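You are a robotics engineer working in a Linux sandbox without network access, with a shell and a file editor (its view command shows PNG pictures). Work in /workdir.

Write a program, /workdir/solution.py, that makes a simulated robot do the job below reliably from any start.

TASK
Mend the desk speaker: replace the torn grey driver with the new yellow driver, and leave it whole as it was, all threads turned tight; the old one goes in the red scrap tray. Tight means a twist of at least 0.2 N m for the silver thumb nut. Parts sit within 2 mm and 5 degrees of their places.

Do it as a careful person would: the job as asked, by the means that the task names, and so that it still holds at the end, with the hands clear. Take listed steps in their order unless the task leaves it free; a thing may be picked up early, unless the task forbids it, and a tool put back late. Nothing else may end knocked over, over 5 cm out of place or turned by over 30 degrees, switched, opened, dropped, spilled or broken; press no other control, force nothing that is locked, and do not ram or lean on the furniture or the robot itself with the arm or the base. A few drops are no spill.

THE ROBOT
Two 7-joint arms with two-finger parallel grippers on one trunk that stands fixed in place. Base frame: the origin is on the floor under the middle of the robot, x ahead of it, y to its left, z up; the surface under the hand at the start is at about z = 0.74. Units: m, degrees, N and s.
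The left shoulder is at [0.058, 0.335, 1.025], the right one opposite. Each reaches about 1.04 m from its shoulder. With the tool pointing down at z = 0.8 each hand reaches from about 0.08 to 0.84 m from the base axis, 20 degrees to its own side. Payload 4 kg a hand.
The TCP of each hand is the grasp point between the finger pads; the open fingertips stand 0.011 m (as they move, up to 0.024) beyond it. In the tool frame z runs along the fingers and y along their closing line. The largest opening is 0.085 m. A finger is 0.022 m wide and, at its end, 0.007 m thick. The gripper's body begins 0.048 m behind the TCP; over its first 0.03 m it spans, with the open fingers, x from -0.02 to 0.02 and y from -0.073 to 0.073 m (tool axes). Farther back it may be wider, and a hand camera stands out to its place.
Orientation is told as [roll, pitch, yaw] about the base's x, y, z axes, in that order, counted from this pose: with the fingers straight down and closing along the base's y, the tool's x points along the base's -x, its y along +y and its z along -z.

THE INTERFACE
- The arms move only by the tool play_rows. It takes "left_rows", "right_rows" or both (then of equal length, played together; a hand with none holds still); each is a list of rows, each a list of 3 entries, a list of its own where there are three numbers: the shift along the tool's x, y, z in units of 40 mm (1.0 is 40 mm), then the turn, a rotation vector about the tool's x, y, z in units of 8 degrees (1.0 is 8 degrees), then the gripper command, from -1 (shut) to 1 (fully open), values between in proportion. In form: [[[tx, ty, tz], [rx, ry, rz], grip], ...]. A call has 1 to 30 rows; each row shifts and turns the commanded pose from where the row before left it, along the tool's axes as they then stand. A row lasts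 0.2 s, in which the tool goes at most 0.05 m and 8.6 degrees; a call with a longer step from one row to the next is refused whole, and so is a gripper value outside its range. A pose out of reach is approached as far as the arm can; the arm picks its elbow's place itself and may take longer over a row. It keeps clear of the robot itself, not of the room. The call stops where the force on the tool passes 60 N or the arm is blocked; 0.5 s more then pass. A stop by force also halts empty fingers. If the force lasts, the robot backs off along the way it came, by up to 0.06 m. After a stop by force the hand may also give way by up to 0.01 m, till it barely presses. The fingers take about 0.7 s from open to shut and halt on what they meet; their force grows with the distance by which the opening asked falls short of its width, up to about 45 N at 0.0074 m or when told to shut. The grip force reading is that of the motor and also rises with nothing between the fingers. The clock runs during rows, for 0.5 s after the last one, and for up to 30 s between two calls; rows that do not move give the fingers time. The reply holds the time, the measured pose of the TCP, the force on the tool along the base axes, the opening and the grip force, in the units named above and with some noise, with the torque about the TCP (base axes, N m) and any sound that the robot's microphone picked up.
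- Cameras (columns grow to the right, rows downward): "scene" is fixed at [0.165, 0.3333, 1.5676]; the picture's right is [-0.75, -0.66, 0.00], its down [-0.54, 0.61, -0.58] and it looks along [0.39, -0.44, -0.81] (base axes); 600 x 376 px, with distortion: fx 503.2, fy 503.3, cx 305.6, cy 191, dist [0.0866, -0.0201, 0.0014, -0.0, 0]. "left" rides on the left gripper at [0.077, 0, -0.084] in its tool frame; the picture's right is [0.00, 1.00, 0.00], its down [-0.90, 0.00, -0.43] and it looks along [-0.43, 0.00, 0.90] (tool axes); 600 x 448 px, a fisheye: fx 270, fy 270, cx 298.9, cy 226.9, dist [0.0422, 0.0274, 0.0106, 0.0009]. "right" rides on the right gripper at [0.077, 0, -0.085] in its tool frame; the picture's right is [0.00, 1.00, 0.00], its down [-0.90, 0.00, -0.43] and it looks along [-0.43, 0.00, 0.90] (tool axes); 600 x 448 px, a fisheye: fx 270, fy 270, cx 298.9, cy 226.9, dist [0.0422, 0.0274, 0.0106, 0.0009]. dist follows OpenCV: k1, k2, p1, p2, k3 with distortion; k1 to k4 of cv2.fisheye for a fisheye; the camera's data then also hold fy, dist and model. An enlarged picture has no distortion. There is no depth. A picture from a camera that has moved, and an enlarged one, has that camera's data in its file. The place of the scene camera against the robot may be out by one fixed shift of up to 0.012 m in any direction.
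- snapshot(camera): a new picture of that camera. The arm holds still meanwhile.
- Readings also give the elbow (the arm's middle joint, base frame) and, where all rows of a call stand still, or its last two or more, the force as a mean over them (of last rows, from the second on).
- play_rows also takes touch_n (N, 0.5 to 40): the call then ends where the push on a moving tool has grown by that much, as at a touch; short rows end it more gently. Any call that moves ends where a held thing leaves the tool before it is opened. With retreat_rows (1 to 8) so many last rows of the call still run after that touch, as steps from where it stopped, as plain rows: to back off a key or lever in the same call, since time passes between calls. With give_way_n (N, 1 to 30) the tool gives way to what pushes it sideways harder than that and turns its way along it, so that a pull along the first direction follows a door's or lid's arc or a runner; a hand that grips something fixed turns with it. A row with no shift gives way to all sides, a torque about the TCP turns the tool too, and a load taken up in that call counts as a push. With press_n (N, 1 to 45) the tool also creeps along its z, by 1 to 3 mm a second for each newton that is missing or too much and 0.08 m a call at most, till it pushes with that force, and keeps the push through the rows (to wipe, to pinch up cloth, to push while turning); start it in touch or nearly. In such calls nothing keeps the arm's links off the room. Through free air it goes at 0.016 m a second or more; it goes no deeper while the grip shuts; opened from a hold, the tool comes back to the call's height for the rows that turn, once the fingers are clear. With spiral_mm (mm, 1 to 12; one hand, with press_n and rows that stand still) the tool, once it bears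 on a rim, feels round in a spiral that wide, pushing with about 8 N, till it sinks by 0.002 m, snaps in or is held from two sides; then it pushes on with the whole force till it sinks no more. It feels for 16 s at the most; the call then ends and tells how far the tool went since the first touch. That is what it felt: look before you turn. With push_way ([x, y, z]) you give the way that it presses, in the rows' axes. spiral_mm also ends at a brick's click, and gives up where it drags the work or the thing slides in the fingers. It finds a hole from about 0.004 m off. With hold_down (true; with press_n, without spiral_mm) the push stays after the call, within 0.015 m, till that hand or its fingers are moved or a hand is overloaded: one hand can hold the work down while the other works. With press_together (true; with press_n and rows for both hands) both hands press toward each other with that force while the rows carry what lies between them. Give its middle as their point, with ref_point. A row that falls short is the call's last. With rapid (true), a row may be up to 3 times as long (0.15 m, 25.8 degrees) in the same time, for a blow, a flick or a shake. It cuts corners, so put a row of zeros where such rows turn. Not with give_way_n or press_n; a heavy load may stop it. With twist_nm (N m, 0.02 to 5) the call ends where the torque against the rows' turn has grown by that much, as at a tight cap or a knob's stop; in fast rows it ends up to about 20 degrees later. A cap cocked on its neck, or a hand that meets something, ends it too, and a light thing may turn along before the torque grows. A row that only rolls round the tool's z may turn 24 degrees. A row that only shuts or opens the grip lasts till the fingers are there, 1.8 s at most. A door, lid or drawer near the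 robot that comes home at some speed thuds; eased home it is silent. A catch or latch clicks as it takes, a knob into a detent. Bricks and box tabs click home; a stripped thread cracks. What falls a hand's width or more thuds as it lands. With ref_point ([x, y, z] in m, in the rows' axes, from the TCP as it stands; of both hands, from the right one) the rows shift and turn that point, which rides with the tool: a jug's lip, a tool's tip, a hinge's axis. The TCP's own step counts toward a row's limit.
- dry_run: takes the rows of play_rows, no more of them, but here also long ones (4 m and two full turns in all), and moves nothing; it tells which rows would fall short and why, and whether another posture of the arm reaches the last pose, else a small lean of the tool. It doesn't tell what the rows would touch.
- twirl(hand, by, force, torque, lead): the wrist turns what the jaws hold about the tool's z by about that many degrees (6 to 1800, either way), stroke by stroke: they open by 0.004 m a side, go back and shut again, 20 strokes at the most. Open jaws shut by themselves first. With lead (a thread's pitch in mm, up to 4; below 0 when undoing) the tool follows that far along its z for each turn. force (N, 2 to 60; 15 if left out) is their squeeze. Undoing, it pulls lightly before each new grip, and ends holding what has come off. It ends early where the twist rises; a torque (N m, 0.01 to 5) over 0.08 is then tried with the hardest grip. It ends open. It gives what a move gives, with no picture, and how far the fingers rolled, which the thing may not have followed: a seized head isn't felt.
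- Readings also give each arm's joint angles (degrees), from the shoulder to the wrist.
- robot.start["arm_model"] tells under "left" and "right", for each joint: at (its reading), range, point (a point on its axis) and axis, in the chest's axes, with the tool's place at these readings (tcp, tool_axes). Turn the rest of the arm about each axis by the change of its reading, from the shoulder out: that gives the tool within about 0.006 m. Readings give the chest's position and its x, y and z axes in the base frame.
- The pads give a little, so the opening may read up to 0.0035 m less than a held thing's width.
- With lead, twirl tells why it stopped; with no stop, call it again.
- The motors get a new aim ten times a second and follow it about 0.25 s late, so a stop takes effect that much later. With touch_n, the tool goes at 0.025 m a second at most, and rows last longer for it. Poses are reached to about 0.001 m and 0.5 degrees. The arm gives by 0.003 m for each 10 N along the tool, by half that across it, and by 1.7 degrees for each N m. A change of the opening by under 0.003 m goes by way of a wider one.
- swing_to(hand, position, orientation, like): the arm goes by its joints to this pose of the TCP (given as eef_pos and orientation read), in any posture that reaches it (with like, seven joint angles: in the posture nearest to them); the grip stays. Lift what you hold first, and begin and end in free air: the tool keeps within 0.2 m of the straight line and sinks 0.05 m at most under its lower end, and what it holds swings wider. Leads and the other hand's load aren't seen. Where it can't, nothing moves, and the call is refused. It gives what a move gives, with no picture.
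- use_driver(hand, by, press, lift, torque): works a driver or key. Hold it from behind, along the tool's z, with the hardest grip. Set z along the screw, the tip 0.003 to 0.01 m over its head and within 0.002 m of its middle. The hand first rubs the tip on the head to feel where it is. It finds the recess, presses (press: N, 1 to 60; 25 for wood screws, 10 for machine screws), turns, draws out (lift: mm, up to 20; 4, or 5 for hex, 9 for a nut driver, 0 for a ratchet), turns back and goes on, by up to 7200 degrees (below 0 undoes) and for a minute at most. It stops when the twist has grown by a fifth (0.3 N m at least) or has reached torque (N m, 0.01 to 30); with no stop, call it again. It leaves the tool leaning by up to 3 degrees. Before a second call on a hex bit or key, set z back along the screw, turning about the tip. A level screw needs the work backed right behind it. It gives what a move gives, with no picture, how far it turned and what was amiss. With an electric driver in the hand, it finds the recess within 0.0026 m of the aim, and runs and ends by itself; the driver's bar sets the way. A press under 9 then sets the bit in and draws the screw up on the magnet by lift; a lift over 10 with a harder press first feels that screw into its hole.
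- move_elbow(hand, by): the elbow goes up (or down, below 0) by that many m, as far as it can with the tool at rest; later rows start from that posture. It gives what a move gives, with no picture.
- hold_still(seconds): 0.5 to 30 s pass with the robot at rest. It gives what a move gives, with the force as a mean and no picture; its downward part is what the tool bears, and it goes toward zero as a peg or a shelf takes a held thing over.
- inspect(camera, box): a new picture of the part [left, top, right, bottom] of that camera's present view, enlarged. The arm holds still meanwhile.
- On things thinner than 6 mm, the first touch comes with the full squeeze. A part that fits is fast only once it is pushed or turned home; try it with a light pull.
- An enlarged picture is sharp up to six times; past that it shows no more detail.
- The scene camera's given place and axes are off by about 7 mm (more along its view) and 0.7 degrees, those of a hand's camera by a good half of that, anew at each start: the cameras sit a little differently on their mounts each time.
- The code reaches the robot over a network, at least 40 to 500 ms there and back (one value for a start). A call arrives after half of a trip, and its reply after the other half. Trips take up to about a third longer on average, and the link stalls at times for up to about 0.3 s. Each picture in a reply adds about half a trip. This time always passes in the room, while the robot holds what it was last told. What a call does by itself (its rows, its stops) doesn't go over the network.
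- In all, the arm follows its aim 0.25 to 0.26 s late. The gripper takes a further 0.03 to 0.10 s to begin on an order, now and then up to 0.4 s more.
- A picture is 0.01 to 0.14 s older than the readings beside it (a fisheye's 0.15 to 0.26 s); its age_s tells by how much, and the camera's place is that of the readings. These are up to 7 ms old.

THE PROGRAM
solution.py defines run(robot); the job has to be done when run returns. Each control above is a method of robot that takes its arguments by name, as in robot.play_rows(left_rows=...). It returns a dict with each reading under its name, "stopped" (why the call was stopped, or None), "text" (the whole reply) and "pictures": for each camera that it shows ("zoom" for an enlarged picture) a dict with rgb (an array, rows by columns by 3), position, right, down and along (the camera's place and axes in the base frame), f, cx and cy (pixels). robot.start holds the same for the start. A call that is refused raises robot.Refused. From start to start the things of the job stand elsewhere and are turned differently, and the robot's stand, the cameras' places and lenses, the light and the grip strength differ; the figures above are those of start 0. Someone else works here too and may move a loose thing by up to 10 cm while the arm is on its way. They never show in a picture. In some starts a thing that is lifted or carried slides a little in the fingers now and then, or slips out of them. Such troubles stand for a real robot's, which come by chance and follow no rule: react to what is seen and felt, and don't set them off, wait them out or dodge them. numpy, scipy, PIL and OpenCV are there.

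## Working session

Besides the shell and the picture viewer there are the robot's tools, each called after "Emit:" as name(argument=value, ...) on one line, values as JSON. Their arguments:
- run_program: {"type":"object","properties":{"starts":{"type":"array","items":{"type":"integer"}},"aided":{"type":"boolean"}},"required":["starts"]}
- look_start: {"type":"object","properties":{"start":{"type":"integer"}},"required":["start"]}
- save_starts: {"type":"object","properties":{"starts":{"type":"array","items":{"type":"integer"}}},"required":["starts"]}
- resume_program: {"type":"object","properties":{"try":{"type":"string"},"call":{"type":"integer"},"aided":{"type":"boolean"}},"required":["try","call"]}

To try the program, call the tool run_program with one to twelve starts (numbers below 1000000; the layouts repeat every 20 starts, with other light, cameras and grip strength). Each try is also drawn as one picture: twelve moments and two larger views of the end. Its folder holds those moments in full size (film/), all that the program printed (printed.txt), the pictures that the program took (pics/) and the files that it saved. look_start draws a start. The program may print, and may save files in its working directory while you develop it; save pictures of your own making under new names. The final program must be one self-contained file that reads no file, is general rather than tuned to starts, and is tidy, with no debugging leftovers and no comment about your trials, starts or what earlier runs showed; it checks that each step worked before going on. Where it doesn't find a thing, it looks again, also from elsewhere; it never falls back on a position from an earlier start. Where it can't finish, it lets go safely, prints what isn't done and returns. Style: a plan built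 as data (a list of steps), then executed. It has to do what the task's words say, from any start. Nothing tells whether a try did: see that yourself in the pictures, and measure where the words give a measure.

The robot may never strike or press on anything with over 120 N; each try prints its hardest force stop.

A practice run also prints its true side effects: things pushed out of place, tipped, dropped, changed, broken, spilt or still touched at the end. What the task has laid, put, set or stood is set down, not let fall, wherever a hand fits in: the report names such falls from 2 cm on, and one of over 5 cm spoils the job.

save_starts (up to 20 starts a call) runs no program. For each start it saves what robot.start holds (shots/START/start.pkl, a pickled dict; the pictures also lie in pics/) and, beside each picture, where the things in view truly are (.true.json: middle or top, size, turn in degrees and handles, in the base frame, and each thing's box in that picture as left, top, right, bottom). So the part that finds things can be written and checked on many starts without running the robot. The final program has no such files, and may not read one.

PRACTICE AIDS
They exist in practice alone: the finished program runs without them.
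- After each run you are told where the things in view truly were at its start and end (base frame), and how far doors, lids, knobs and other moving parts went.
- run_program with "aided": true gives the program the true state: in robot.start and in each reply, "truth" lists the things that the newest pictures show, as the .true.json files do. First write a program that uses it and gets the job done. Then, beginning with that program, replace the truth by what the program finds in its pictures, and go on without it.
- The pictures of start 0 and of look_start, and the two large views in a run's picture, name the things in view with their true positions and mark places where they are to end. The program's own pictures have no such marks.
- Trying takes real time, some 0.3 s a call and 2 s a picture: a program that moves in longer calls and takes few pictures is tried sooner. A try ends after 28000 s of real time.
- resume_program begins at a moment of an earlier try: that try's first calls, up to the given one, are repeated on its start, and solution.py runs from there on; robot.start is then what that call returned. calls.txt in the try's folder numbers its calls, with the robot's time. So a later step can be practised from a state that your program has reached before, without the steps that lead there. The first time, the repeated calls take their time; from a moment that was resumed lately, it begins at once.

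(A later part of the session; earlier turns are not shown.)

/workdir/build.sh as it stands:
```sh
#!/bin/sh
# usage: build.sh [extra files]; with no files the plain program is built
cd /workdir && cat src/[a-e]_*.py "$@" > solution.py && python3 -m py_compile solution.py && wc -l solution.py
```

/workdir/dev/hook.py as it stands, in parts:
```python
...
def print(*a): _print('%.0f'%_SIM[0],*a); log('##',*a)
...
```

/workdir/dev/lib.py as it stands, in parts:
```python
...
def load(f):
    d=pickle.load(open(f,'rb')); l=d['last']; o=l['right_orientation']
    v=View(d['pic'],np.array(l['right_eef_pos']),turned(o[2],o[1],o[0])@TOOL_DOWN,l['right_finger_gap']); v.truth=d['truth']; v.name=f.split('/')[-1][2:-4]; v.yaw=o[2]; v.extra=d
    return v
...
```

```bash
cd /workdir && cat src/e_job.py
```

```text
# ---------------------------------------------------------------- the job

HOLE, STUD_A, STUD_B = -0.024, 0.023, -0.071  # places along the cabinet
CABINET_TOP, STUD_TOP = TABLE + 0.07, TABLE + 0.112
CRUISE = STUD_TOP + 0.02   # what is lowest on the hand travels at this height
LOOKOUT = TABLE + 0.3
WIDE, CLOSE = (130, 30, 470, 370), (150, 80, 450, 380)
PITCH = 0.001 / 360        # rise of a nut for each degree
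THREAD = 0.0061            # rise at which a nut leaves its thread
STROKE = (-350, -130)      # yaws, counted from the bearing, between which a nut is turned
SPAN = STROKE[1] - STROKE[0]
HARD, LIGHT, AJAR = 0.0, 0.0225, 0.034  # openings asked of the fingers at a nut
LOAD = 0.006               # aiming this much too low leans on a nut, so that the cabinet can't turn along
TIGHT = 0.24               # the twist that is asked for, and the reading's noise


@dataclass(eq=False)
class Part:
    name: str
    kind: Kind
    along: float            # its place along the cabinet
    seat: float             # height of its underside there
    fitted: bool = True     # whether it is on the cabinet
    pose: np.ndarray = None  # where it was last known to lie otherwise
    laid: bool = False      # whether it has been put down there on purpose
    raised: float = 0.0     # how far a nut stands above its seat

    @property
    def width(self):
        return self.kind.size[1]

    @property
    def drop(self):
        """How far its underside hangs below the TCP."""
        return self.kind.grip + fingertip(self.width)


def make_parts():
    return {part.name: part for part in (
        Part("clamp plate", PLATE, HOLE, TABLE + 0.078),
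        Part("grille", GRILLE, HOLE, TABLE + 0.082),
        Part("inner nut", NUT, STUD_A, TABLE + 0.1),
        Part("outer nut", NUT, STUD_B, TABLE + 0.1),
        Part("inner washer", WASHER, STUD_A, TABLE + 0.091),
        Part("outer washer", WASHER, STUD_B, TABLE + 0.091),
        Part("old driver", OLD_DRIVER, HOLE, TABLE + 0.042),
        Part("new driver", NEW_DRIVER, HOLE, TABLE + 0.042, fitted=False))}


class Job:
    def __init__(self, robot):
        self.robot = robot
        self.hand = Hand(robot, "right", robot.start)
        self.parts, self.bench = make_parts(), Bench()
        self.mount = np.zeros(6)
        self.cabinet = self.tray = self.across = None
        self.held = self.grasp = None

    # ---- what is where

    def on_cabinet(self, along, z):
        return np.array([*(self.cabinet[:2] + along * heading(self.cabinet[5])), z, 0, 0, self.cabinet[5]])

    def seat(self, part):
        return self.on_cabinet(part.along, part.seat + np.clip(part.raised, 0, THREAD))

    def lying(self, but=None):
        return [part for part in self.parts.values() if part.pose is not None and part not in (but, self.held)]

    def boxes(self, but=None):
        """Poses and sizes of the known things on the bench."""
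        stack = self.seat(self.parts["grille"])
        return [(self.cabinet, CABINET.size), (stack, (0.125, 0.06, 0.115)), (self.tray, TRAY.size),
                *((part.pose, np.add(part.kind.size, (0.03, 0.03, 0)) if part.kind is NEW_DRIVER else part.kind.size)
                  for part in self.lying(but))]

    def crosswise(self):
        """The yaw at which the fingers close across the cabinet; always the same one of the two."""
        self.across = nearest(self.cabinet[5], bearing(self.cabinet) - 245 if self.across is None else self.across, 180)
        return self.across

    def yaw_at(self, pose, part, wish):
        """The yaw at which the hand has the most room for a part at a pose."""
        if part.kind.symmetry:
            return nearest(pose[5], np.clip(pose[5], bearing(pose) - 255, bearing(pose) - 250), 180)
        yaws = bearing(pose) + np.arange(FREE_YAWS[0], FREE_YAWS[1] + 1, 5)
        return self.bench.best_yaw(self.boxes(part), part.kind, pose, yaws, wish)

    # ---- looking

    def held_pose(self):
        return np.array([*(self.hand.position + self.hand.tool @ self.grasp), 0, 0, self.hand.yaw])

    def look(self, box=None):
        """A picture without what the hand holds."""
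        held = [(self.held_pose(), np.add(self.held.kind.size, (0.008, 0.008, 0)))] if self.held else []
        return self.hand.view(box).without(held, self.mount)

    def map_bench(self, view):
        self.bench.update(view.without([(self.cabinet, (0.2, 0.11, 0.1))], self.mount), self.mount)

    def spot(self, view, kind, around, reach, floor=TABLE, but=None):
        """The pose of a thing of this kind near a place, or None. Parts laid aside don't count, but for one."""
        for pose, score in search(view, self.mount, kind, around, reach, floor):
            twin = any(part.kind is kind and part.laid and apart(part.pose, pose) < 0.01 for part in self.lying(but))
            if score > (0.45 if kind is CABINET else 0.62) and not twin:
                pose, _, share = fit([view], kind.outline, pose, (0.005, 0.005, 0, 0, 0, 4 * bool(kind.symmetry)), self.mount)
                if share > (0.3 if kind is TRAY else 0.5):
                    return pose
        return None

    def find(self, kinds, around, earlier=()):
        """Look down from one vantage after another until these kinds of thing are all seen."""
        found, views = {}, []
        for x, y, yaw in ((0.47, 0, -185), (0.5, -0.15, -330), (0.47, 0.15, -260), (0.38, 0, -330)):
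            xy = np.array([x, np.clip(around[1] + y, -0.42, 0.12)])
            self.travel(xy, LOOKOUT, bearing(xy) + yaw)
            views.append(self.look())
            for kind in kinds:
                for view in (views[-1], *earlier):
                    if found.get(kind) is None:
                        found[kind] = self.spot(view, kind, xy, 0.42)
            if all(pose is not None for pose in found.values()):
                return [found[kind] for kind in kinds], views
        raise Trouble(f"the {' and the '.join(kind.name for kind in kinds if found[kind] is None)} can't be found")

    def sight_cabinet(self, view):
        """Bring the cabinet's pose up to date from a close view."""
        view = view.without([(self.on_cabinet(HOLE, CABINET_TOP), (0.124, 0.06, 0.021)),
                             (self.on_cabinet(STUD_A, CABINET_TOP), (0.026, 0.026, 0.05))], self.mount)
        for spread, reaches in ((0.003, (0.003, 0.0015, 0.001)), (0.01, (0.012, 0.008, 0.004, 0.002, 0.001))):
            pose, _, share = fit([view], CABINET.outline, self.cabinet, (spread, spread, 0, 0, 0, 500 * spread),
                                 self.mount, reaches=reaches)
            if share > 0.65:
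                self.cabinet = pose
                return
        raise Trouble("the cabinet isn't where it was")

    # ---- moving

    def travel(self, xy, z, yaw):
        """Go up, over the work and down to a pose, and come to rest there."""
        hand, rows = self.hand, []
        cruise = CRUISE + (self.held.drop if self.held else 0.024)
        if hand.aim[2] < cruise - 0.002:
            rows += hand.line(z=cruise, lean=lean_for(hand.aim, cruise), step=0.035)
        if abs(yaw - hand.yaw) > 45 + 160 * apart(xy, hand.aim):
            rows += hand.roll(yaw)
        rows += hand.line(xy, max(z, cruise), yaw, lean_for(xy, max(z, cruise)))
        if z < cruise:
            rows += hand.line(z=z, lean=lean_for(xy, z), step=0.022)
        hand.move(rows + hand.wait(3))

    def holds(self, part):
        return part.width - 0.004 < self.hand.gap < part.width + 0.002

    def above_seat(self, part, yaw):
        self.travel(self.seat(part), CRUISE + 0.024, yaw)
        view = self.look(CLOSE)
        self.sight_cabinet(view)
        return view

    def above_lying(self, part, wish):
        """Bring the open hand over a part on the bench, following it if it has been moved."""
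        for _ in range(5):
            guess = part.pose
            self.travel(guess, guess[2] + part.kind.size[2] + 0.028 + fingertip(part.width), self.yaw_at(guess, part, wish))
            seen = self.spot(self.look(CLOSE), part.kind, guess, 0.04, guess[2], part)
            if seen is None:
                part.laid = False
                (part.pose,), views = self.find([part.kind], guess)
                self.map_bench(views[-1])
                continue
            part.pose = np.array([*seen[:5], nearest(seen[5], self.hand.yaw, 180)])
            if apart(seen, guess) < 0.015 and not (part.kind.symmetry and abs(part.pose[5] - self.hand.yaw) > 10):
                return
        raise Trouble(f"the {part.name} isn't where it was seen")

    def lower_over(self, part, pose, yaw):
        """Let the open fingers down round a part, feeling for anything in the way."""
        hand = self.hand
        hand.move(hand.line(pose, pose[2] + part.kind.size[2] + 0.006 + fingertip(part.width), yaw, step=0.02), trust=0.5)
        if hand.play(hand.line(pose, pose[2] + part.drop, step=0.005), touch_n=6):
            raise Trouble(f"the fingers met something over the {part.name}")

    def fetch(self, part):
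        """Take a part from wherever it is, and lift it clear."""
        hand = self.hand
        hand.opening = part.width + SLACK
        if part.fitted:
            self.above_seat(part, self.crosswise())
            pose, yaw = self.seat(part), self.crosswise()
        else:
            self.above_lying(part, self.crosswise())
            pose, yaw = part.pose, part.pose[5] if part.kind.symmetry else hand.yaw
        self.lower_over(part, pose, yaw)
        self.lift(part, pose)

    def lift(self, part, pose):
        hand = self.hand
        hand.move(hand.wait(1, HARD), trust=0)
        if not self.holds(part):
            raise Trouble(f"the fingers haven't closed on the {part.name}")
        self.held, self.grasp = part, (pose[:3] - hand.position) @ hand.tool * (1, 0, 1)
        if part.fitted:
            stop = hand.play(hand.line(z=STUD_TOP + 0.003 + part.drop, step=0.005) + hand.wait(3), touch_n=9)
            if (stop or hand.read("ft_force")[2] < -5) and self.holds(part):
                hand.play(hand.line(z=pose[2] + part.drop, step=0.003), touch_n=20)
                self.held = None
                raise Trouble(f"the {part.name} sticks")
        part.fitted, part.laid, part.raised, part.pose = False, False, 0.0, pose
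        self.check_held()

    def check_held(self):
        if not self.holds(self.held):
            raise Trouble(f"the {self.held.name} has left the fingers")

    def set_down(self, pose):
        """Set the held part down by touch and let go of it."""
        hand, part = self.hand, self.held
        self.check_held()
        touched = hand.play(hand.line(z=pose[2] + part.drop - 0.006, step=0.003), touch_n=3)
        self.check_held()
        if not touched:
            raise Trouble(f"the {part.name} finds nothing to stand on")
        part.pose, part.laid = np.array([*self.held_pose()[:2], pose[2], 0, 0, hand.yaw]), True
        self.let_go()

    def let_go(self):
        hand, self.held = self.hand, None
        hand.move(hand.wait(1, hand.gap + SLACK) + hand.line(z=hand.aim[2] + 0.02, step=0.02))

    def lay_aside(self):
        """Lay the held part on free mat, leaving room for those still to come off."""
        part = self.held
        queue = [other for other in self.parts.values()
                 if other is part or other.fitted and other.kind in (PLATE, GRILLE)]
        plot = self.bench.plots(self.boxes(), [other.kind for other in queue], self.seat(part), self.hand.yaw)[queue.index(part)]
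        if plot is None:
            raise Trouble(f"there is no room for the {part.name}")
        self.travel(plot, TABLE + part.drop + 0.012, plot[5])
        self.set_down(plot)

    def insert(self, part, yaw):
        """Bring the held part over its seat by sight, and down onto it by touch."""
        hand, rest = self.hand, part.seat + (THREAD if part.kind is NUT else 0)
        for _ in range(3):
            self.travel(self.seat(part), STUD_TOP + 0.01 + part.drop, yaw)
            self.check_held()
            view = hand.view(CLOSE)
            seen, _, share = fit([view], part.kind.outline, self.held_pose(),
                                 (0.003, 0.003, 0, 0, 0, 3 * bool(part.kind.symmetry)), self.mount, reaches=(0.003, 0.0015, 0.001))
            seen = seen if share > 0.35 else self.held_pose()
            self.sight_cabinet(view.without([(seen, np.add(part.kind.size, (0.006, 0.006, 0)))], self.mount))
            xy = self.seat(part)[:2] + hand.position[:2] - seen[:2]
            turn = nearest(self.cabinet[5] - seen[5], 0, 180) if part.kind.symmetry else 0
            mouth = TABLE + 0.075 if part.kind is NEW_DRIVER else STUD_TOP + 0.003
            hand.move(hand.line(xy, yaw=hand.yaw + turn) + hand.line(z=mouth + part.drop, step=0.01) + hand.wait(), trust=0.8)
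            hand.play(hand.line(xy, rest + part.drop - 0.004, step=0.004), touch_n=5)
            self.check_held()
            if self.held_pose()[2] > rest + 0.003:
                hand.play(hand.wait(), trust=1.0, press_n=6, spiral_mm=3)
                self.check_held()
            if abs(self.held_pose()[2] - rest) < 0.0025 and apart(hand.position, xy) < 0.0035:
                part.fitted, part.pose, part.raised = True, None, rest - part.seat
                return
            hand.play(hand.line(z=mouth + part.drop, step=0.005), touch_n=9)
        raise Trouble(f"the {part.name} doesn't go into its place")

    # ---- turning nuts

    def reach_nut(self, nut, end):
        """Bring the open fingers round a nut on its stud, unless they are there."""
        hand = self.hand
        if apart(hand.aim, self.seat(nut)) > 0.004 or hand.aim[2] > STUD_TOP + nut.drop:
            hand.opening = nut.width + SLACK
            self.above_seat(nut, bearing(self.seat(nut)) + STROKE[end])
            self.lower_over(nut, self.seat(nut), hand.yaw)

    def grip_nut(self, nut, by, opening):
        """Close on a nut with room in the wrist to turn it by some degrees."""
        hand, seat = self.hand, self.seat(nut)
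        low, high = bearing(seat) + np.array(STROKE)
        start, rows = np.clip(hand.yaw, low - min(by, 0), high - max(by, 0)), []
        if abs(start - hand.yaw) > 5:
            rows = hand.wait(1, AJAR) + hand.line(seat, seat[2] + nut.drop) + hand.roll(start) + hand.wait()
        if hand.opening != opening:
            hand.move(rows + hand.wait(1, opening), trust=0.15)
        if not self.holds(nut):
            raise Trouble(f"the fingers haven't closed on the {nut.name}")

    def stroke(self, nut, by, opening=LIGHT, **options):
        """Turn a nut by some degrees, below 0 down its thread. Tells whether the turn ended early."""
        hand, pressing = self.hand, "press_n" in options
        self.grip_nut(nut, by, opening)
        start = hand.yaw
        stop = hand.play(hand.roll(start + by, 0 if pressing else by * PITCH), trust=1.0 if pressing else 0.15, **options)
        nut.raised += (hand.yaw - start) * PITCH
        return bool(stop)

    def lean_on(self, depth):
        self.hand.move(self.hand.line(z=self.hand.aim[2] - depth, step=0.002), trust=0)

    def comes_off(self):
        """A light pull, bit by bit: whether the gripped nut follows it."""
        hand, low = self.hand, self.hand.position[2]
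        for _ in range(8):
            hand.move(hand.line(z=hand.aim[2] + 0.002) + hand.wait(3), trust=0)
            if hand.read("ft_force")[2] < -4.5:
                break
            if hand.position[2] > low + 0.003:
                return True
        hand.move(hand.line(z=hand.aim[2] - 0.002), trust=0)
        return False

    def bear(self, nut):
        """Turn a nut down until the twist rises. Gives the degrees that this took."""
        self.reach_nut(nut, 1)
        start = nut.raised
        for _ in range(16):
            if self.stroke(nut, -SPAN, twist_nm=0.08):
                turn, nut.raised = (start - nut.raised) / PITCH, 0.0
                return turn
        raise Trouble(f"the {nut.name} doesn't come to bear")

    def ease(self, nut, by):
        """Turn a nut back by some degrees and let go of it."""
        count = int(np.ceil(by / SPAN))
        for _ in range(count):
            self.stroke(nut, by / count, HARD)
        self.hand.move(self.hand.wait(1, AJAR))

    # ---- the steps

    def stow_left_hand(self):
        left = Hand(self.robot, "left", self.hand.reply)
        left.move(left.line((0.33, 0.42), 1.08))

    def survey(self):
        """Find the cabinet, the tray and the new driver, and map the free mat."""
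        starts = [View(self.robot.start["pictures"][hand.side], hand.position, hand.tool, hand.gap)
                  for hand in (Hand(self.robot, side, self.robot.start) for side in ("left", "right"))]
        around = self.spot(starts[1], CABINET, self.hand.position, 0.45)
        (self.cabinet, self.tray, self.parts["new driver"].pose), views = self.find(
            [CABINET, TRAY, NEW_DRIVER], self.hand.position if around is None else around, starts)
        for view in starts + views:
            self.map_bench(view)

    def calibrate(self):
        """Learn how the camera sits on the hand, from views of the cabinet from several sides."""
        views = []
        for along, z, yaw in ((0, 0.27, -185), (STUD_B, 0.16, -160), (0, 0.22, -250), (STUD_A, 0.156, STROKE[0])):
            xy = self.cabinet[:2] + along * heading(self.cabinet[5])
            self.travel(xy, TABLE + z, bearing(xy) + yaw)
            views.append(self.look(WIDE))
        pose, mount, share = fit(views, CABINET.outline, self.cabinet, (0.01, 0.01, 0, 0, 0, 3), np.zeros(6),
                                 (0.004, 0.004, 0.006, 0.5, 0.5, 0.5), (0.012, 0.008, 0.005, 0.003, 0.002, 0.001, 0.001))
        if share < 0.75:
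            raise Trouble("the views of the cabinet don't agree")
        self.cabinet, self.mount = pose, mount

    def unscrew(self, nut):
        hand = self.hand
        if nut.fitted:
            self.reach_nut(nut, 0)
            self.map_bench(self.look())
            self.grip_nut(nut, SPAN, HARD)
            self.lean_on(LOAD)
            hand.move(hand.roll(hand.yaw + 60, step=12), trust=0)
            self.lean_on(-LOAD)
            nut.raised += 60 * PITCH
            self.stroke(nut, SPAN - 60)
            for _ in range(17):
                self.stroke(nut, SPAN)
                if nut.raised > THREAD - 0.0003 and self.comes_off():
                    break
            else:
                raise Trouble(f"the {nut.name} doesn't come off")
            self.lift(nut, np.array([*self.seat(nut)[:2], hand.position[2] - nut.drop, 0, 0, 0]))
            self.lay_aside()
        self.remove(nut)

    def remove(self, part):
        if not part.laid:
            self.fetch(part)
            self.map_bench(self.look())
            self.lay_aside()

    def scrap(self, part):
        if not part.laid or apart(part.pose, self.tray) > 0.03:
            self.fetch(part)
            self.put_in_tray(part)
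        self.travel(part.pose, CRUISE + 0.024, self.hand.yaw)
        view = self.look()
        tray, seen = self.spot(view, TRAY, part.pose, 0.05), self.spot(view, part.kind, part.pose, 0.05, TABLE + 0.004, part)
        if tray is None or seen is None or apart(seen, tray) > 0.04:
            part.laid = False
            raise Trouble(f"the {part.name} isn't seen in the tray")

    def put_in_tray(self, part):
        for _ in range(3):
            goal = self.tray + (0, 0, 0.004, 0, 0, 0)
            boxes = [box for box in self.boxes() if box[0] is not self.tray]
            yaws = bearing(goal) + np.arange(FREE_YAWS[0], FREE_YAWS[1] + 1, 5)
            yaw = self.bench.best_yaw([*boxes, (self.tray, (0.12, 0.12, 0))], part.kind, goal, yaws, self.hand.yaw)
            self.travel(goal, CRUISE + part.drop, yaw)
            self.check_held()
            seen = self.spot(self.look(), TRAY, goal, 0.15)
            self.tray = self.find([TRAY], goal)[0][0] if seen is None else seen
            if apart(self.tray, goal) < 0.025:
                break
        else:
            raise Trouble("the tray isn't where it was seen")
        z = goal[2] + part.drop + 0.016
        outward = part.drop * np.sin(np.radians(lean_for(self.tray, z))) * heading(bearing(self.tray))
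        self.hand.move(self.hand.line(self.tray[:2] - outward) + self.hand.line(z=z, lean=lean_for(self.tray, z), step=0.022))
        self.set_down(goal)

    def sits(self, part):
        """Whether a part is seen in its place on the cabinet."""
        view = self.above_seat(part, self.hand.yaw)
        seat = self.seat(part)
        seen, _, share = fit([view], part.kind.outline, seat, (0.003, 0.003, 0, 0, 0, 2 * bool(part.kind.symmetry)),
                             self.mount, reaches=(0.003, 0.0015, 0.001))
        return share > 0.3 and apart(seen, seat) < 0.003

    def check(self, part):
        if not self.sits(part):
            raise Trouble(f"the {part.name} doesn't look seated")

    def install(self, part):
        if not (part.fitted and self.sits(part)):
            self.fetch(part)
            self.insert(part, self.crosswise())
            self.let_go()
            self.check(part)

    def start_nut(self, nut):
        """Set a nut on its stud and turn it until the thread holds it."""
        hand = self.hand
        if nut.fitted:
            self.reach_nut(nut, 1)
        else:
            self.fetch(nut)
            self.insert(nut, bearing(self.seat(nut)) + STROKE[1])
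            self.held = None
        for _ in range(3):
            for _ in range(2):
                self.stroke(nut, -SPAN, press_n=3)
            if not self.comes_off():
                return
            nut.raised = THREAD
            hand.play(hand.line(z=nut.seat + THREAD + nut.drop - 0.002, step=0.002), touch_n=3)
        raise Trouble(f"the thread doesn't take the {nut.name}")

    def run_down(self, nut):
        """Turn a nut down to just short of its washer; alone it would tip the plate."""
        self.reach_nut(nut, 1)
        while nut.raised > 0.001:
            if self.stroke(nut, -SPAN, twist_nm=0.08):
                nut.raised = 0.0
                return self.ease(nut, 660)
        self.hand.move(self.hand.wait(1, AJAR))

    def level(self, outer, inner):
        """Bring both nuts close to bearing with the plate level; it rocks on the driver's rim.

        If the inner nut bears soon after the outer one was eased, it has been holding its end down.
        """
        for _ in range(4):
            self.bear(outer)
            self.ease(outer, 220)
            turn = self.bear(inner)
            self.ease(inner, 45 if turn > 100 else 440)
            if 100 < turn < 800:
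                return
        raise Trouble("the plate doesn't come level")

    def tighten(self, nut):
        """Turn a nut home in small steps, reading the twist after each."""
        hand, twists = self.hand, [0.0, 0.0]
        self.bear(nut)
        self.grip_nut(nut, -110, HARD)
        self.lean_on(LOAD)
        while len(twists) < 24 and twists[1] < TIGHT + 0.08:
            hand.move(hand.roll(hand.yaw - 5) + hand.wait(2), trust=0)
            twists = sorted([*twists, hand.read("wrist_torque")[2]], reverse=True)
        self.lean_on(-LOAD / 2)
        hand.move(hand.wait(1, AJAR))
        if twists[1] < TIGHT:
            raise Trouble(f"the {nut.name} doesn't get tight")

    def withdraw(self):
        self.hand.opening = max(self.hand.opening, self.hand.gap + 0.004)
        self.travel(self.hand.aim, LOOKOUT, self.hand.yaw)

    # ---- when a step fails

    def recover(self):
        """Get back to an empty hand and a fresh picture of the bench."""
        hand = self.hand
        hand.follow(1.0)
        if self.held and not self.holds(self.held):
            self.held.pose = np.array([*hand.position[:2], TABLE, 0, 0, hand.yaw])
            self.held = None
        if not self.held:
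            hand.play(hand.wait(1, min(hand.gap + SLACK, 0.085)))
        if self.cabinet is not None:
            (self.cabinet,), views = self.find([CABINET], self.cabinet)
            self.map_bench(views[-1])
        if self.held:
            self.lay_aside()

    def give_up(self):
        """Put down what is held and take the hand away, as far as that can be done."""
        for action in (self.recover, self.withdraw):
            try:
                action()
            except (Trouble, self.robot.Refused) as trouble:
                print(f"While stopping: {trouble}")


ATTEMPTS = 4
PLAN = [
    (Job.stow_left_hand,),
    (Job.survey,),
    (Job.calibrate,),
    (Job.unscrew, "inner nut"),
    (Job.unscrew, "outer nut"),
    (Job.remove, "inner washer"),
    (Job.remove, "outer washer"),
    (Job.remove, "grille"),
    (Job.remove, "clamp plate"),
    (Job.scrap, "old driver"),
    (Job.install, "new driver"),
    (Job.install, "clamp plate"),
    (Job.install, "grille"),
    (Job.install, "inner washer"),
    (Job.install, "outer washer"),
    (Job.start_nut, "inner nut"),
    (Job.run_down, "inner nut"),
    (Job.start_nut, "outer nut"),
    (Job.level, "outer nut", "inner nut"),
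    (Job.tighten, "outer nut"),
    (Job.tighten, "inner nut"),
    (Job.check, "inner nut"),
    (Job.check, "outer nut"),
    (Job.withdraw,),
]


def describe(action, *names):
    return f"{action.__name__.replace('_', ' ')} {' and '.join(names)}".strip()


def perform(job, action, *names):
    """Do one step, with a fresh look before each further attempt. Tells whether it worked."""
    for attempt in range(ATTEMPTS):
        try:
            if attempt:
                job.recover()
            action(job, *(job.parts[name] for name in names))
            return True
        except (Trouble, job.robot.Refused) as trouble:
            print(f"{describe(action, *names)}: {trouble}")
    return False


def run(robot):
    job = Job(robot)
    for index, step in enumerate(PLAN):
        if not perform(job, *step):
            job.give_up()
            print("Not done: " + "; ".join(describe(*left) for left in PLAN[index:]))
            return
    print("The speaker is mended.")
```

```bash
cd /workdir && cat dev/hook.py dev/ed.py dev/lib.py dev/exp026.py; ls dev; ls runs | tail -30
```

```text
# ---- development hook
import pickle, sys, time as _time
np.set_printoptions(precision=4, suppress=True, linewidth=190)
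_N=[0]; _TRUTH=[[]]; _LOG=open('log.txt','w'); _T0=_time.time(); _print=print; _SIM=[0]
def log(*a): _print(*a,file=_LOG,flush=True)
def print(*a): _print('%.0f'%_SIM[0],*a); log('##',*a)
class Spy:
    def __init__(s,r): s._r=r; s.start=r.start; s.Refused=r.Refused; _TRUTH[0]=r.start.get('truth',[])
    def __getattr__(s,k):
        f=getattr(s._r,k)
        def g(**kw):
            _N[0]+=1; r=f(**kw); _SIM[0]=r.get('time',_SIM[0])
            if r.get('truth'): _TRUTH[0]=r['truth']
            return r
        return g
def _who(skip=('move','look','_view2','_play2','_fit2','view','play','_search2')):
    f=sys._getframe(1)
    while f.f_code.co_name in skip: f=f.f_back
    return f.f_code.co_name
_play=Hand.play
def _play2(s,rows,trust=0.3,tag=None,**o):
    aim,axes=s.aim.copy(),s.axes.copy(); out=_play(s,rows,trust,**o); l=s.reply
    log('%3d %-10s %6.1f'%(_N[0],(tag or _who())[:10],l['time']),s.position,'y%.0f'%s.yaw,'e',np.round((s.position-aim)*1e3,1),np.round(Rotation.from_matrix(s.tool@axes.T).as_rotvec(degrees=True),1),'F',s.read('ft_force'),'T',s.read('wrist_torque')[2],'g',s.gap,s.read('grasp_force'),'j7',s.read('joint angles')[6],'el',s.read('elbow')[1],'STOP '+out.split(':',1)[-1][:60] if out else '',l.get('sound') or '')
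    tail=l['text'][l['text'].find('chest axes'):].split('\n')[1:]
    tail=[t for t in tail if t.strip() and not t.startswith('stopped') and 'picture' not in t]
    if tail: log('      >',' | '.join(tail)[:300])
    return out
Hand.play=_play2
_view=Hand.view
def _view2(s,box=None,tag=None):
    v=_view(s,box); tag='%03d_%s'%(_N[0],tag or _who()); v.name=tag; v.truth=_TRUTH[0]; j=_JOB[0]
    pickle.dump(dict(pic=v.data,truth=_TRUTH[0],last={k:x for k,x in s.reply.items() if k!='pictures'},mount=j and j.mount,cabinet=j and j.cabinet,held=j and j.held and (j.held.name,j.held_pose()),step=_STEP[0]),open('z_%s.pkl'%tag,'wb'))
    log('      view',tag,'lens',np.round((np.array(v.data['position'])-v.position)*1e3,1))
    return v
Hand.view=_view2
_JOB=[None]; _STEP=['']
_NAMES={'cabinet':'cabinet','scrap tray':'red scrap','new driver':'yellow driver','old driver':'grey driver','clamp plate':'clamp','grille':'grille','washer':'rubber washer','thumb nut':'silver thumb'}
def true_of(name,near=None):
    c=[t for t in _TRUTH[0] if name in t['name'] and 'centre' in t]
    if near is not None: c.sort(key=lambda t:np.linalg.norm(np.array(t['centre'][:2])-near[:2]))
    return c[0] if c else None
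_fit=fit
def _fit2(views,outline,pose,*a,**k):
    p,m,s=_fit(views,outline,pose,*a,**k)
    kind=[x for x in (CABINET,TRAY,NEW_DRIVER,OLD_DRIVER,PLATE,GRILLE,WASHER,NUT) if x.outline is outline]; kind=kind[0].name if kind else '?'
    t=true_of(_NAMES.get(kind,'?'),p)
    log('      fit',getattr(views[-1],'name',''),kind,p,'moved',np.round((p-pose)[:3]*1e3,1),'share %.2f'%s,*(('err',np.round((p[:2]-t['centre'][:2])*1e3,1),'z',t['foot_top_z'][0],'yaw',t['yaw'],'tilt',t['tilt']) if t else ()),*(('mount',m) if len(views)>2 else ()))
    return p,m,s
fit=_fit2
_search=search
def _search2(view,mount,kind,*a,**k):
    f=_search(view,mount,kind,*a,**k); log('      search',kind.name,[(np.round(p[:2],3).tolist(),round(float(s),2)) for p,s in f]); return f
search=_search2
if 'Job' in globals():
    _init=Job.__init__
    def _init2(s,robot): _init(s,Spy(robot)); _JOB[0]=s
    Job.__init__=_init2
    _perform=perform
    def perform(job,*step):
        _STEP[0]=describe(*step); log('==',_STEP[0],'sim %.0f real %.0f'%(_SIM[0],_time.time()-_T0)); ok=_perform(job,*step)
        pickle.dump({k:v for k,v in dict(mount=job.mount,cabinet=job.cabinet,tray=job.tray,parts={n:(p.fitted,p.pose,p.laid,p.raised) for n,p in job.parts.items()},bench=(job.bench.mat,job.bench.bare,job.bench.ever_bare),call=_N[0]).items()},open('s_%03d.pkl'%_N[0],'wb'))
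        return ok
def sub(path, old, new, count=1):
    s=open(path).read()
    assert s.count(old)>=1, ('missing', old[:60])
    assert count!=1 or s.count(old)==1, ('many', old[:60])
    open(path,'w').write(s.replace(old,new))
def between(path, a, b, new):
    s=open(path).read(); i=s.index(a); j=s.index(b,i+len(a)) if b else len(s)
    open(path,'w').write(s[:i]+new+s[j:])
A,B,C,D,E=['/workdir/src/'+n for n in ('a_core.py','b_hand.py','c_find.py','d_bench.py','e_job.py')]
import sys,os,json,glob,pickle,time
for f in sorted(glob.glob('/workdir/src/[a-d]_*.py')): exec(compile(open(f).read(),f,'exec'))
np.set_printoptions(precision=4, suppress=True, linewidth=170)
def load(f):
    d=pickle.load(open(f,'rb')); l=d['last']; o=l['right_orientation']
    v=View(d['pic'],np.array(l['right_eef_pos']),turned(o[2],o[1],o[0])@TOOL_DOWN,l['right_finger_gap']); v.truth=d['truth']; v.name=f.split('/')[-1][2:-4]; v.yaw=o[2]; v.extra=d
    return v
def truth(v,name,near=None):
    c=[t for t in v.truth if name in t['name'] and 'centre' in t]
    if near is not None: c.sort(key=lambda t:np.linalg.norm(np.array(t['centre'][:2])-near[:2]))
    return c[0] if c else None
def draw(v,outline,pose,mount,K=2,im=None):
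    if im is None:
        im=cv2.resize(v.data['rgb'],None,fx=K,fy=K,interpolation=cv2.INTER_CUBIC); cv2.putText(im,v.name,(4,24),0,0.9,(0,255,0),2)
    e=find_edges(v,outline,pose,mount,0.001)
    if e:
        uv=v.project(placed(e[0],pose),mount)
        for a,b,n,s in zip(uv,e[1],e[2],e[3]):
            ok=s and abs((a-b)@n)<1.2
            cv2.circle(im,tuple(np.round(((a+.5)*K-.5)*8).astype(int)),12,(0,255,0) if ok else (255,0,255),-1,cv2.LINE_AA,3)
    return im
def sheet(ims,cols=3,W=600,out='/tmp/m.png'):
    ims=[cv2.resize(i,(W,int(W*i.shape[0]/i.shape[1])),interpolation=cv2.INTER_AREA) for i in ims]
    H=max(i.shape[0] for i in ims); ims=[np.pad(i,((0,H-i.shape[0]),(0,0),(0,0))) for i in ims]
    while len(ims)%cols: ims.append(ims[0]*0)
    cv2.imwrite(out,np.vstack([np.hstack(ims[i:i+cols]) for i in range(0,len(ims),cols)])[...,::-1])
def things(s):
    T={}
    for c in('right','left','scene'):
        for t in json.load(open(f'/workdir/shots/{s}/pics/000_{c}.true.json'))['things']: T.setdefault(t['name'],t)
    return T
def startview(s,side='right'):
    d=pickle.load(open(f'/workdir/shots/{s}/start.pkl','rb')); o=d[side+'_orientation']
    v=View(d['pictures'][side],np.array(d[side+'_eef_pos']),turned(o[2],o[1],o[0])@TOOL_DOWN,d[side+'_finger_gap']); v.name=str(s); v.truth=list(things(s).values()); return v
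STARTS=list(range(20))+list(range(100,120))


def run(robot):
    job=Job(robot); h=job.hand; R=robot
    job.stow_left_hand()
    out=[]; shown=0
    for rel in range(-345,-120,30):
        job.travel(np.array([0.42,-0.15]),LOOKOUT,bearing((0.42,-0.15))+rel)
        for reach in (0.28,0.35,0.42,0.49,0.56,0.63):
            for b in (-25,0,25,50):
                xy=SHOULDER+reach*heading(b)
                for tilt in (-30,50):
                    g=copy(h)
                    rows=[g.row(np.array([*xy,0.9]),attitude(xy,b+rel,0,0)),g.row(np.array([*xy,0.82]),attitude(xy,b+rel,0,tilt)),g.row(np.array([*xy,0.765]),attitude(xy,b+rel,0,tilt))]
                    r=R.dry_run(right_rows=rows)
                    out.append((rel,reach,b,tilt,{k:v for k,v in r.items() if k!='pictures'}))
    pickle.dump(out,open('dry.pkl','wb'))
base.py
ed.py
exp007.py
exp010.py
exp012.py
exp014.py
exp016.py
exp023.py
exp024.py
exp026.py
fit0.py
fit1.py
fit2.py
hook.py
lib.py
mech.py
mont.py
pk.py
restore.py
survey_run.py
swivel.py
t_bench.py
t_bias.py
t_col.py
t_col2.py
t_dims.py
t_dims2.py
t_fit.py
t_hand.py
t_inhand.py
t_joint.py
t_lens.py
t_near.py
t_nutyaw.py
t_search.py
t_search2.py
t_show.py
t_sight.py
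t_stats.py
t_wall.py
t_z.py
topdown.py
020_start3
020_start4
020_start5
020_start6
020_start9
021_start0
021_start1
021_start3
021_start7
022_start0
022_start1
022_start13
022_start14
022_start3
022_start5
022_start7
022_start9
023_start9
024_start1
024_start13
024_start7
025_start0
025_start14
025_start15
025_start2
025_start4
025_start5
025_start6
025_start7
026_start0
```

```bash
cd /workdir && ./build.sh dev/hook.py && python3 - <<'E'
import pickle,re,collections
d=pickle.load(open('runs/026_start0/dry.pkl','rb'))
print(len(d)); print(d[0][4].keys())
c=collections.Counter(re.sub(r'[-\d.]+','#',x[4]['text'])[:300] for x in d)
for k,v in c.most_common(12): print(v,repr(k))
print(d[0][4])
E
```

```text
1129 solution.py
384
dict_keys(['stopped', 'text', 'right hand would fall short'])
303 'every row is in reach'
55 'right hand would fall short: row #, # (row #: joint # at its end (# is at the shoulder); short by # m and # degrees; no clear posture reaches the last pose from here; it does with the tool turned by [#, #, #] degrees about the base axes)'
17 'right hand would fall short: row #, # (row #: joint #, # at its end (# is at the shoulder); short by # m and # degrees; no clear posture reaches the last pose from here; it does with the tool turned by [#, #, #] degrees about the base axes)'
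4 'right hand would fall short: row #, # (row #: joint # at its end (# is at the shoulder); short by # m and # degrees; no clear posture reaches the last pose from here)'
4 'right hand would fall short: row #, # (row #: the arm is stretched; short by # m and # degrees; no clear posture reaches the last pose from here; it does with the tool turned by [#, #, #] degrees about the base axes)'
1 "right hand would fall short: row #, # (row #: the arm would meet the robot's body; short by # m and # degrees; another posture of the arm reaches the last pose)"
{'stopped': None, 'text': 'right hand would fall short: row 2, 3 (row 2: joint 4 at its end (1 is at the shoulder); short by 0.044 m and 16.0 degrees; no clear posture reaches the last pose from here; it does with the tool turned by [-14.0, 24.0, -11.0] degrees about the base axes)', 'right hand would fall short': 'row 2, 3 (row 2: joint 4 at its end (1 is at the shoulder); short by 0.044 m and 16.0 degrees; no clear posture reaches the last pose from here; it does with the tool turned by [-14.0, 24.0, -11.0] degrees about the base axes)'}
```

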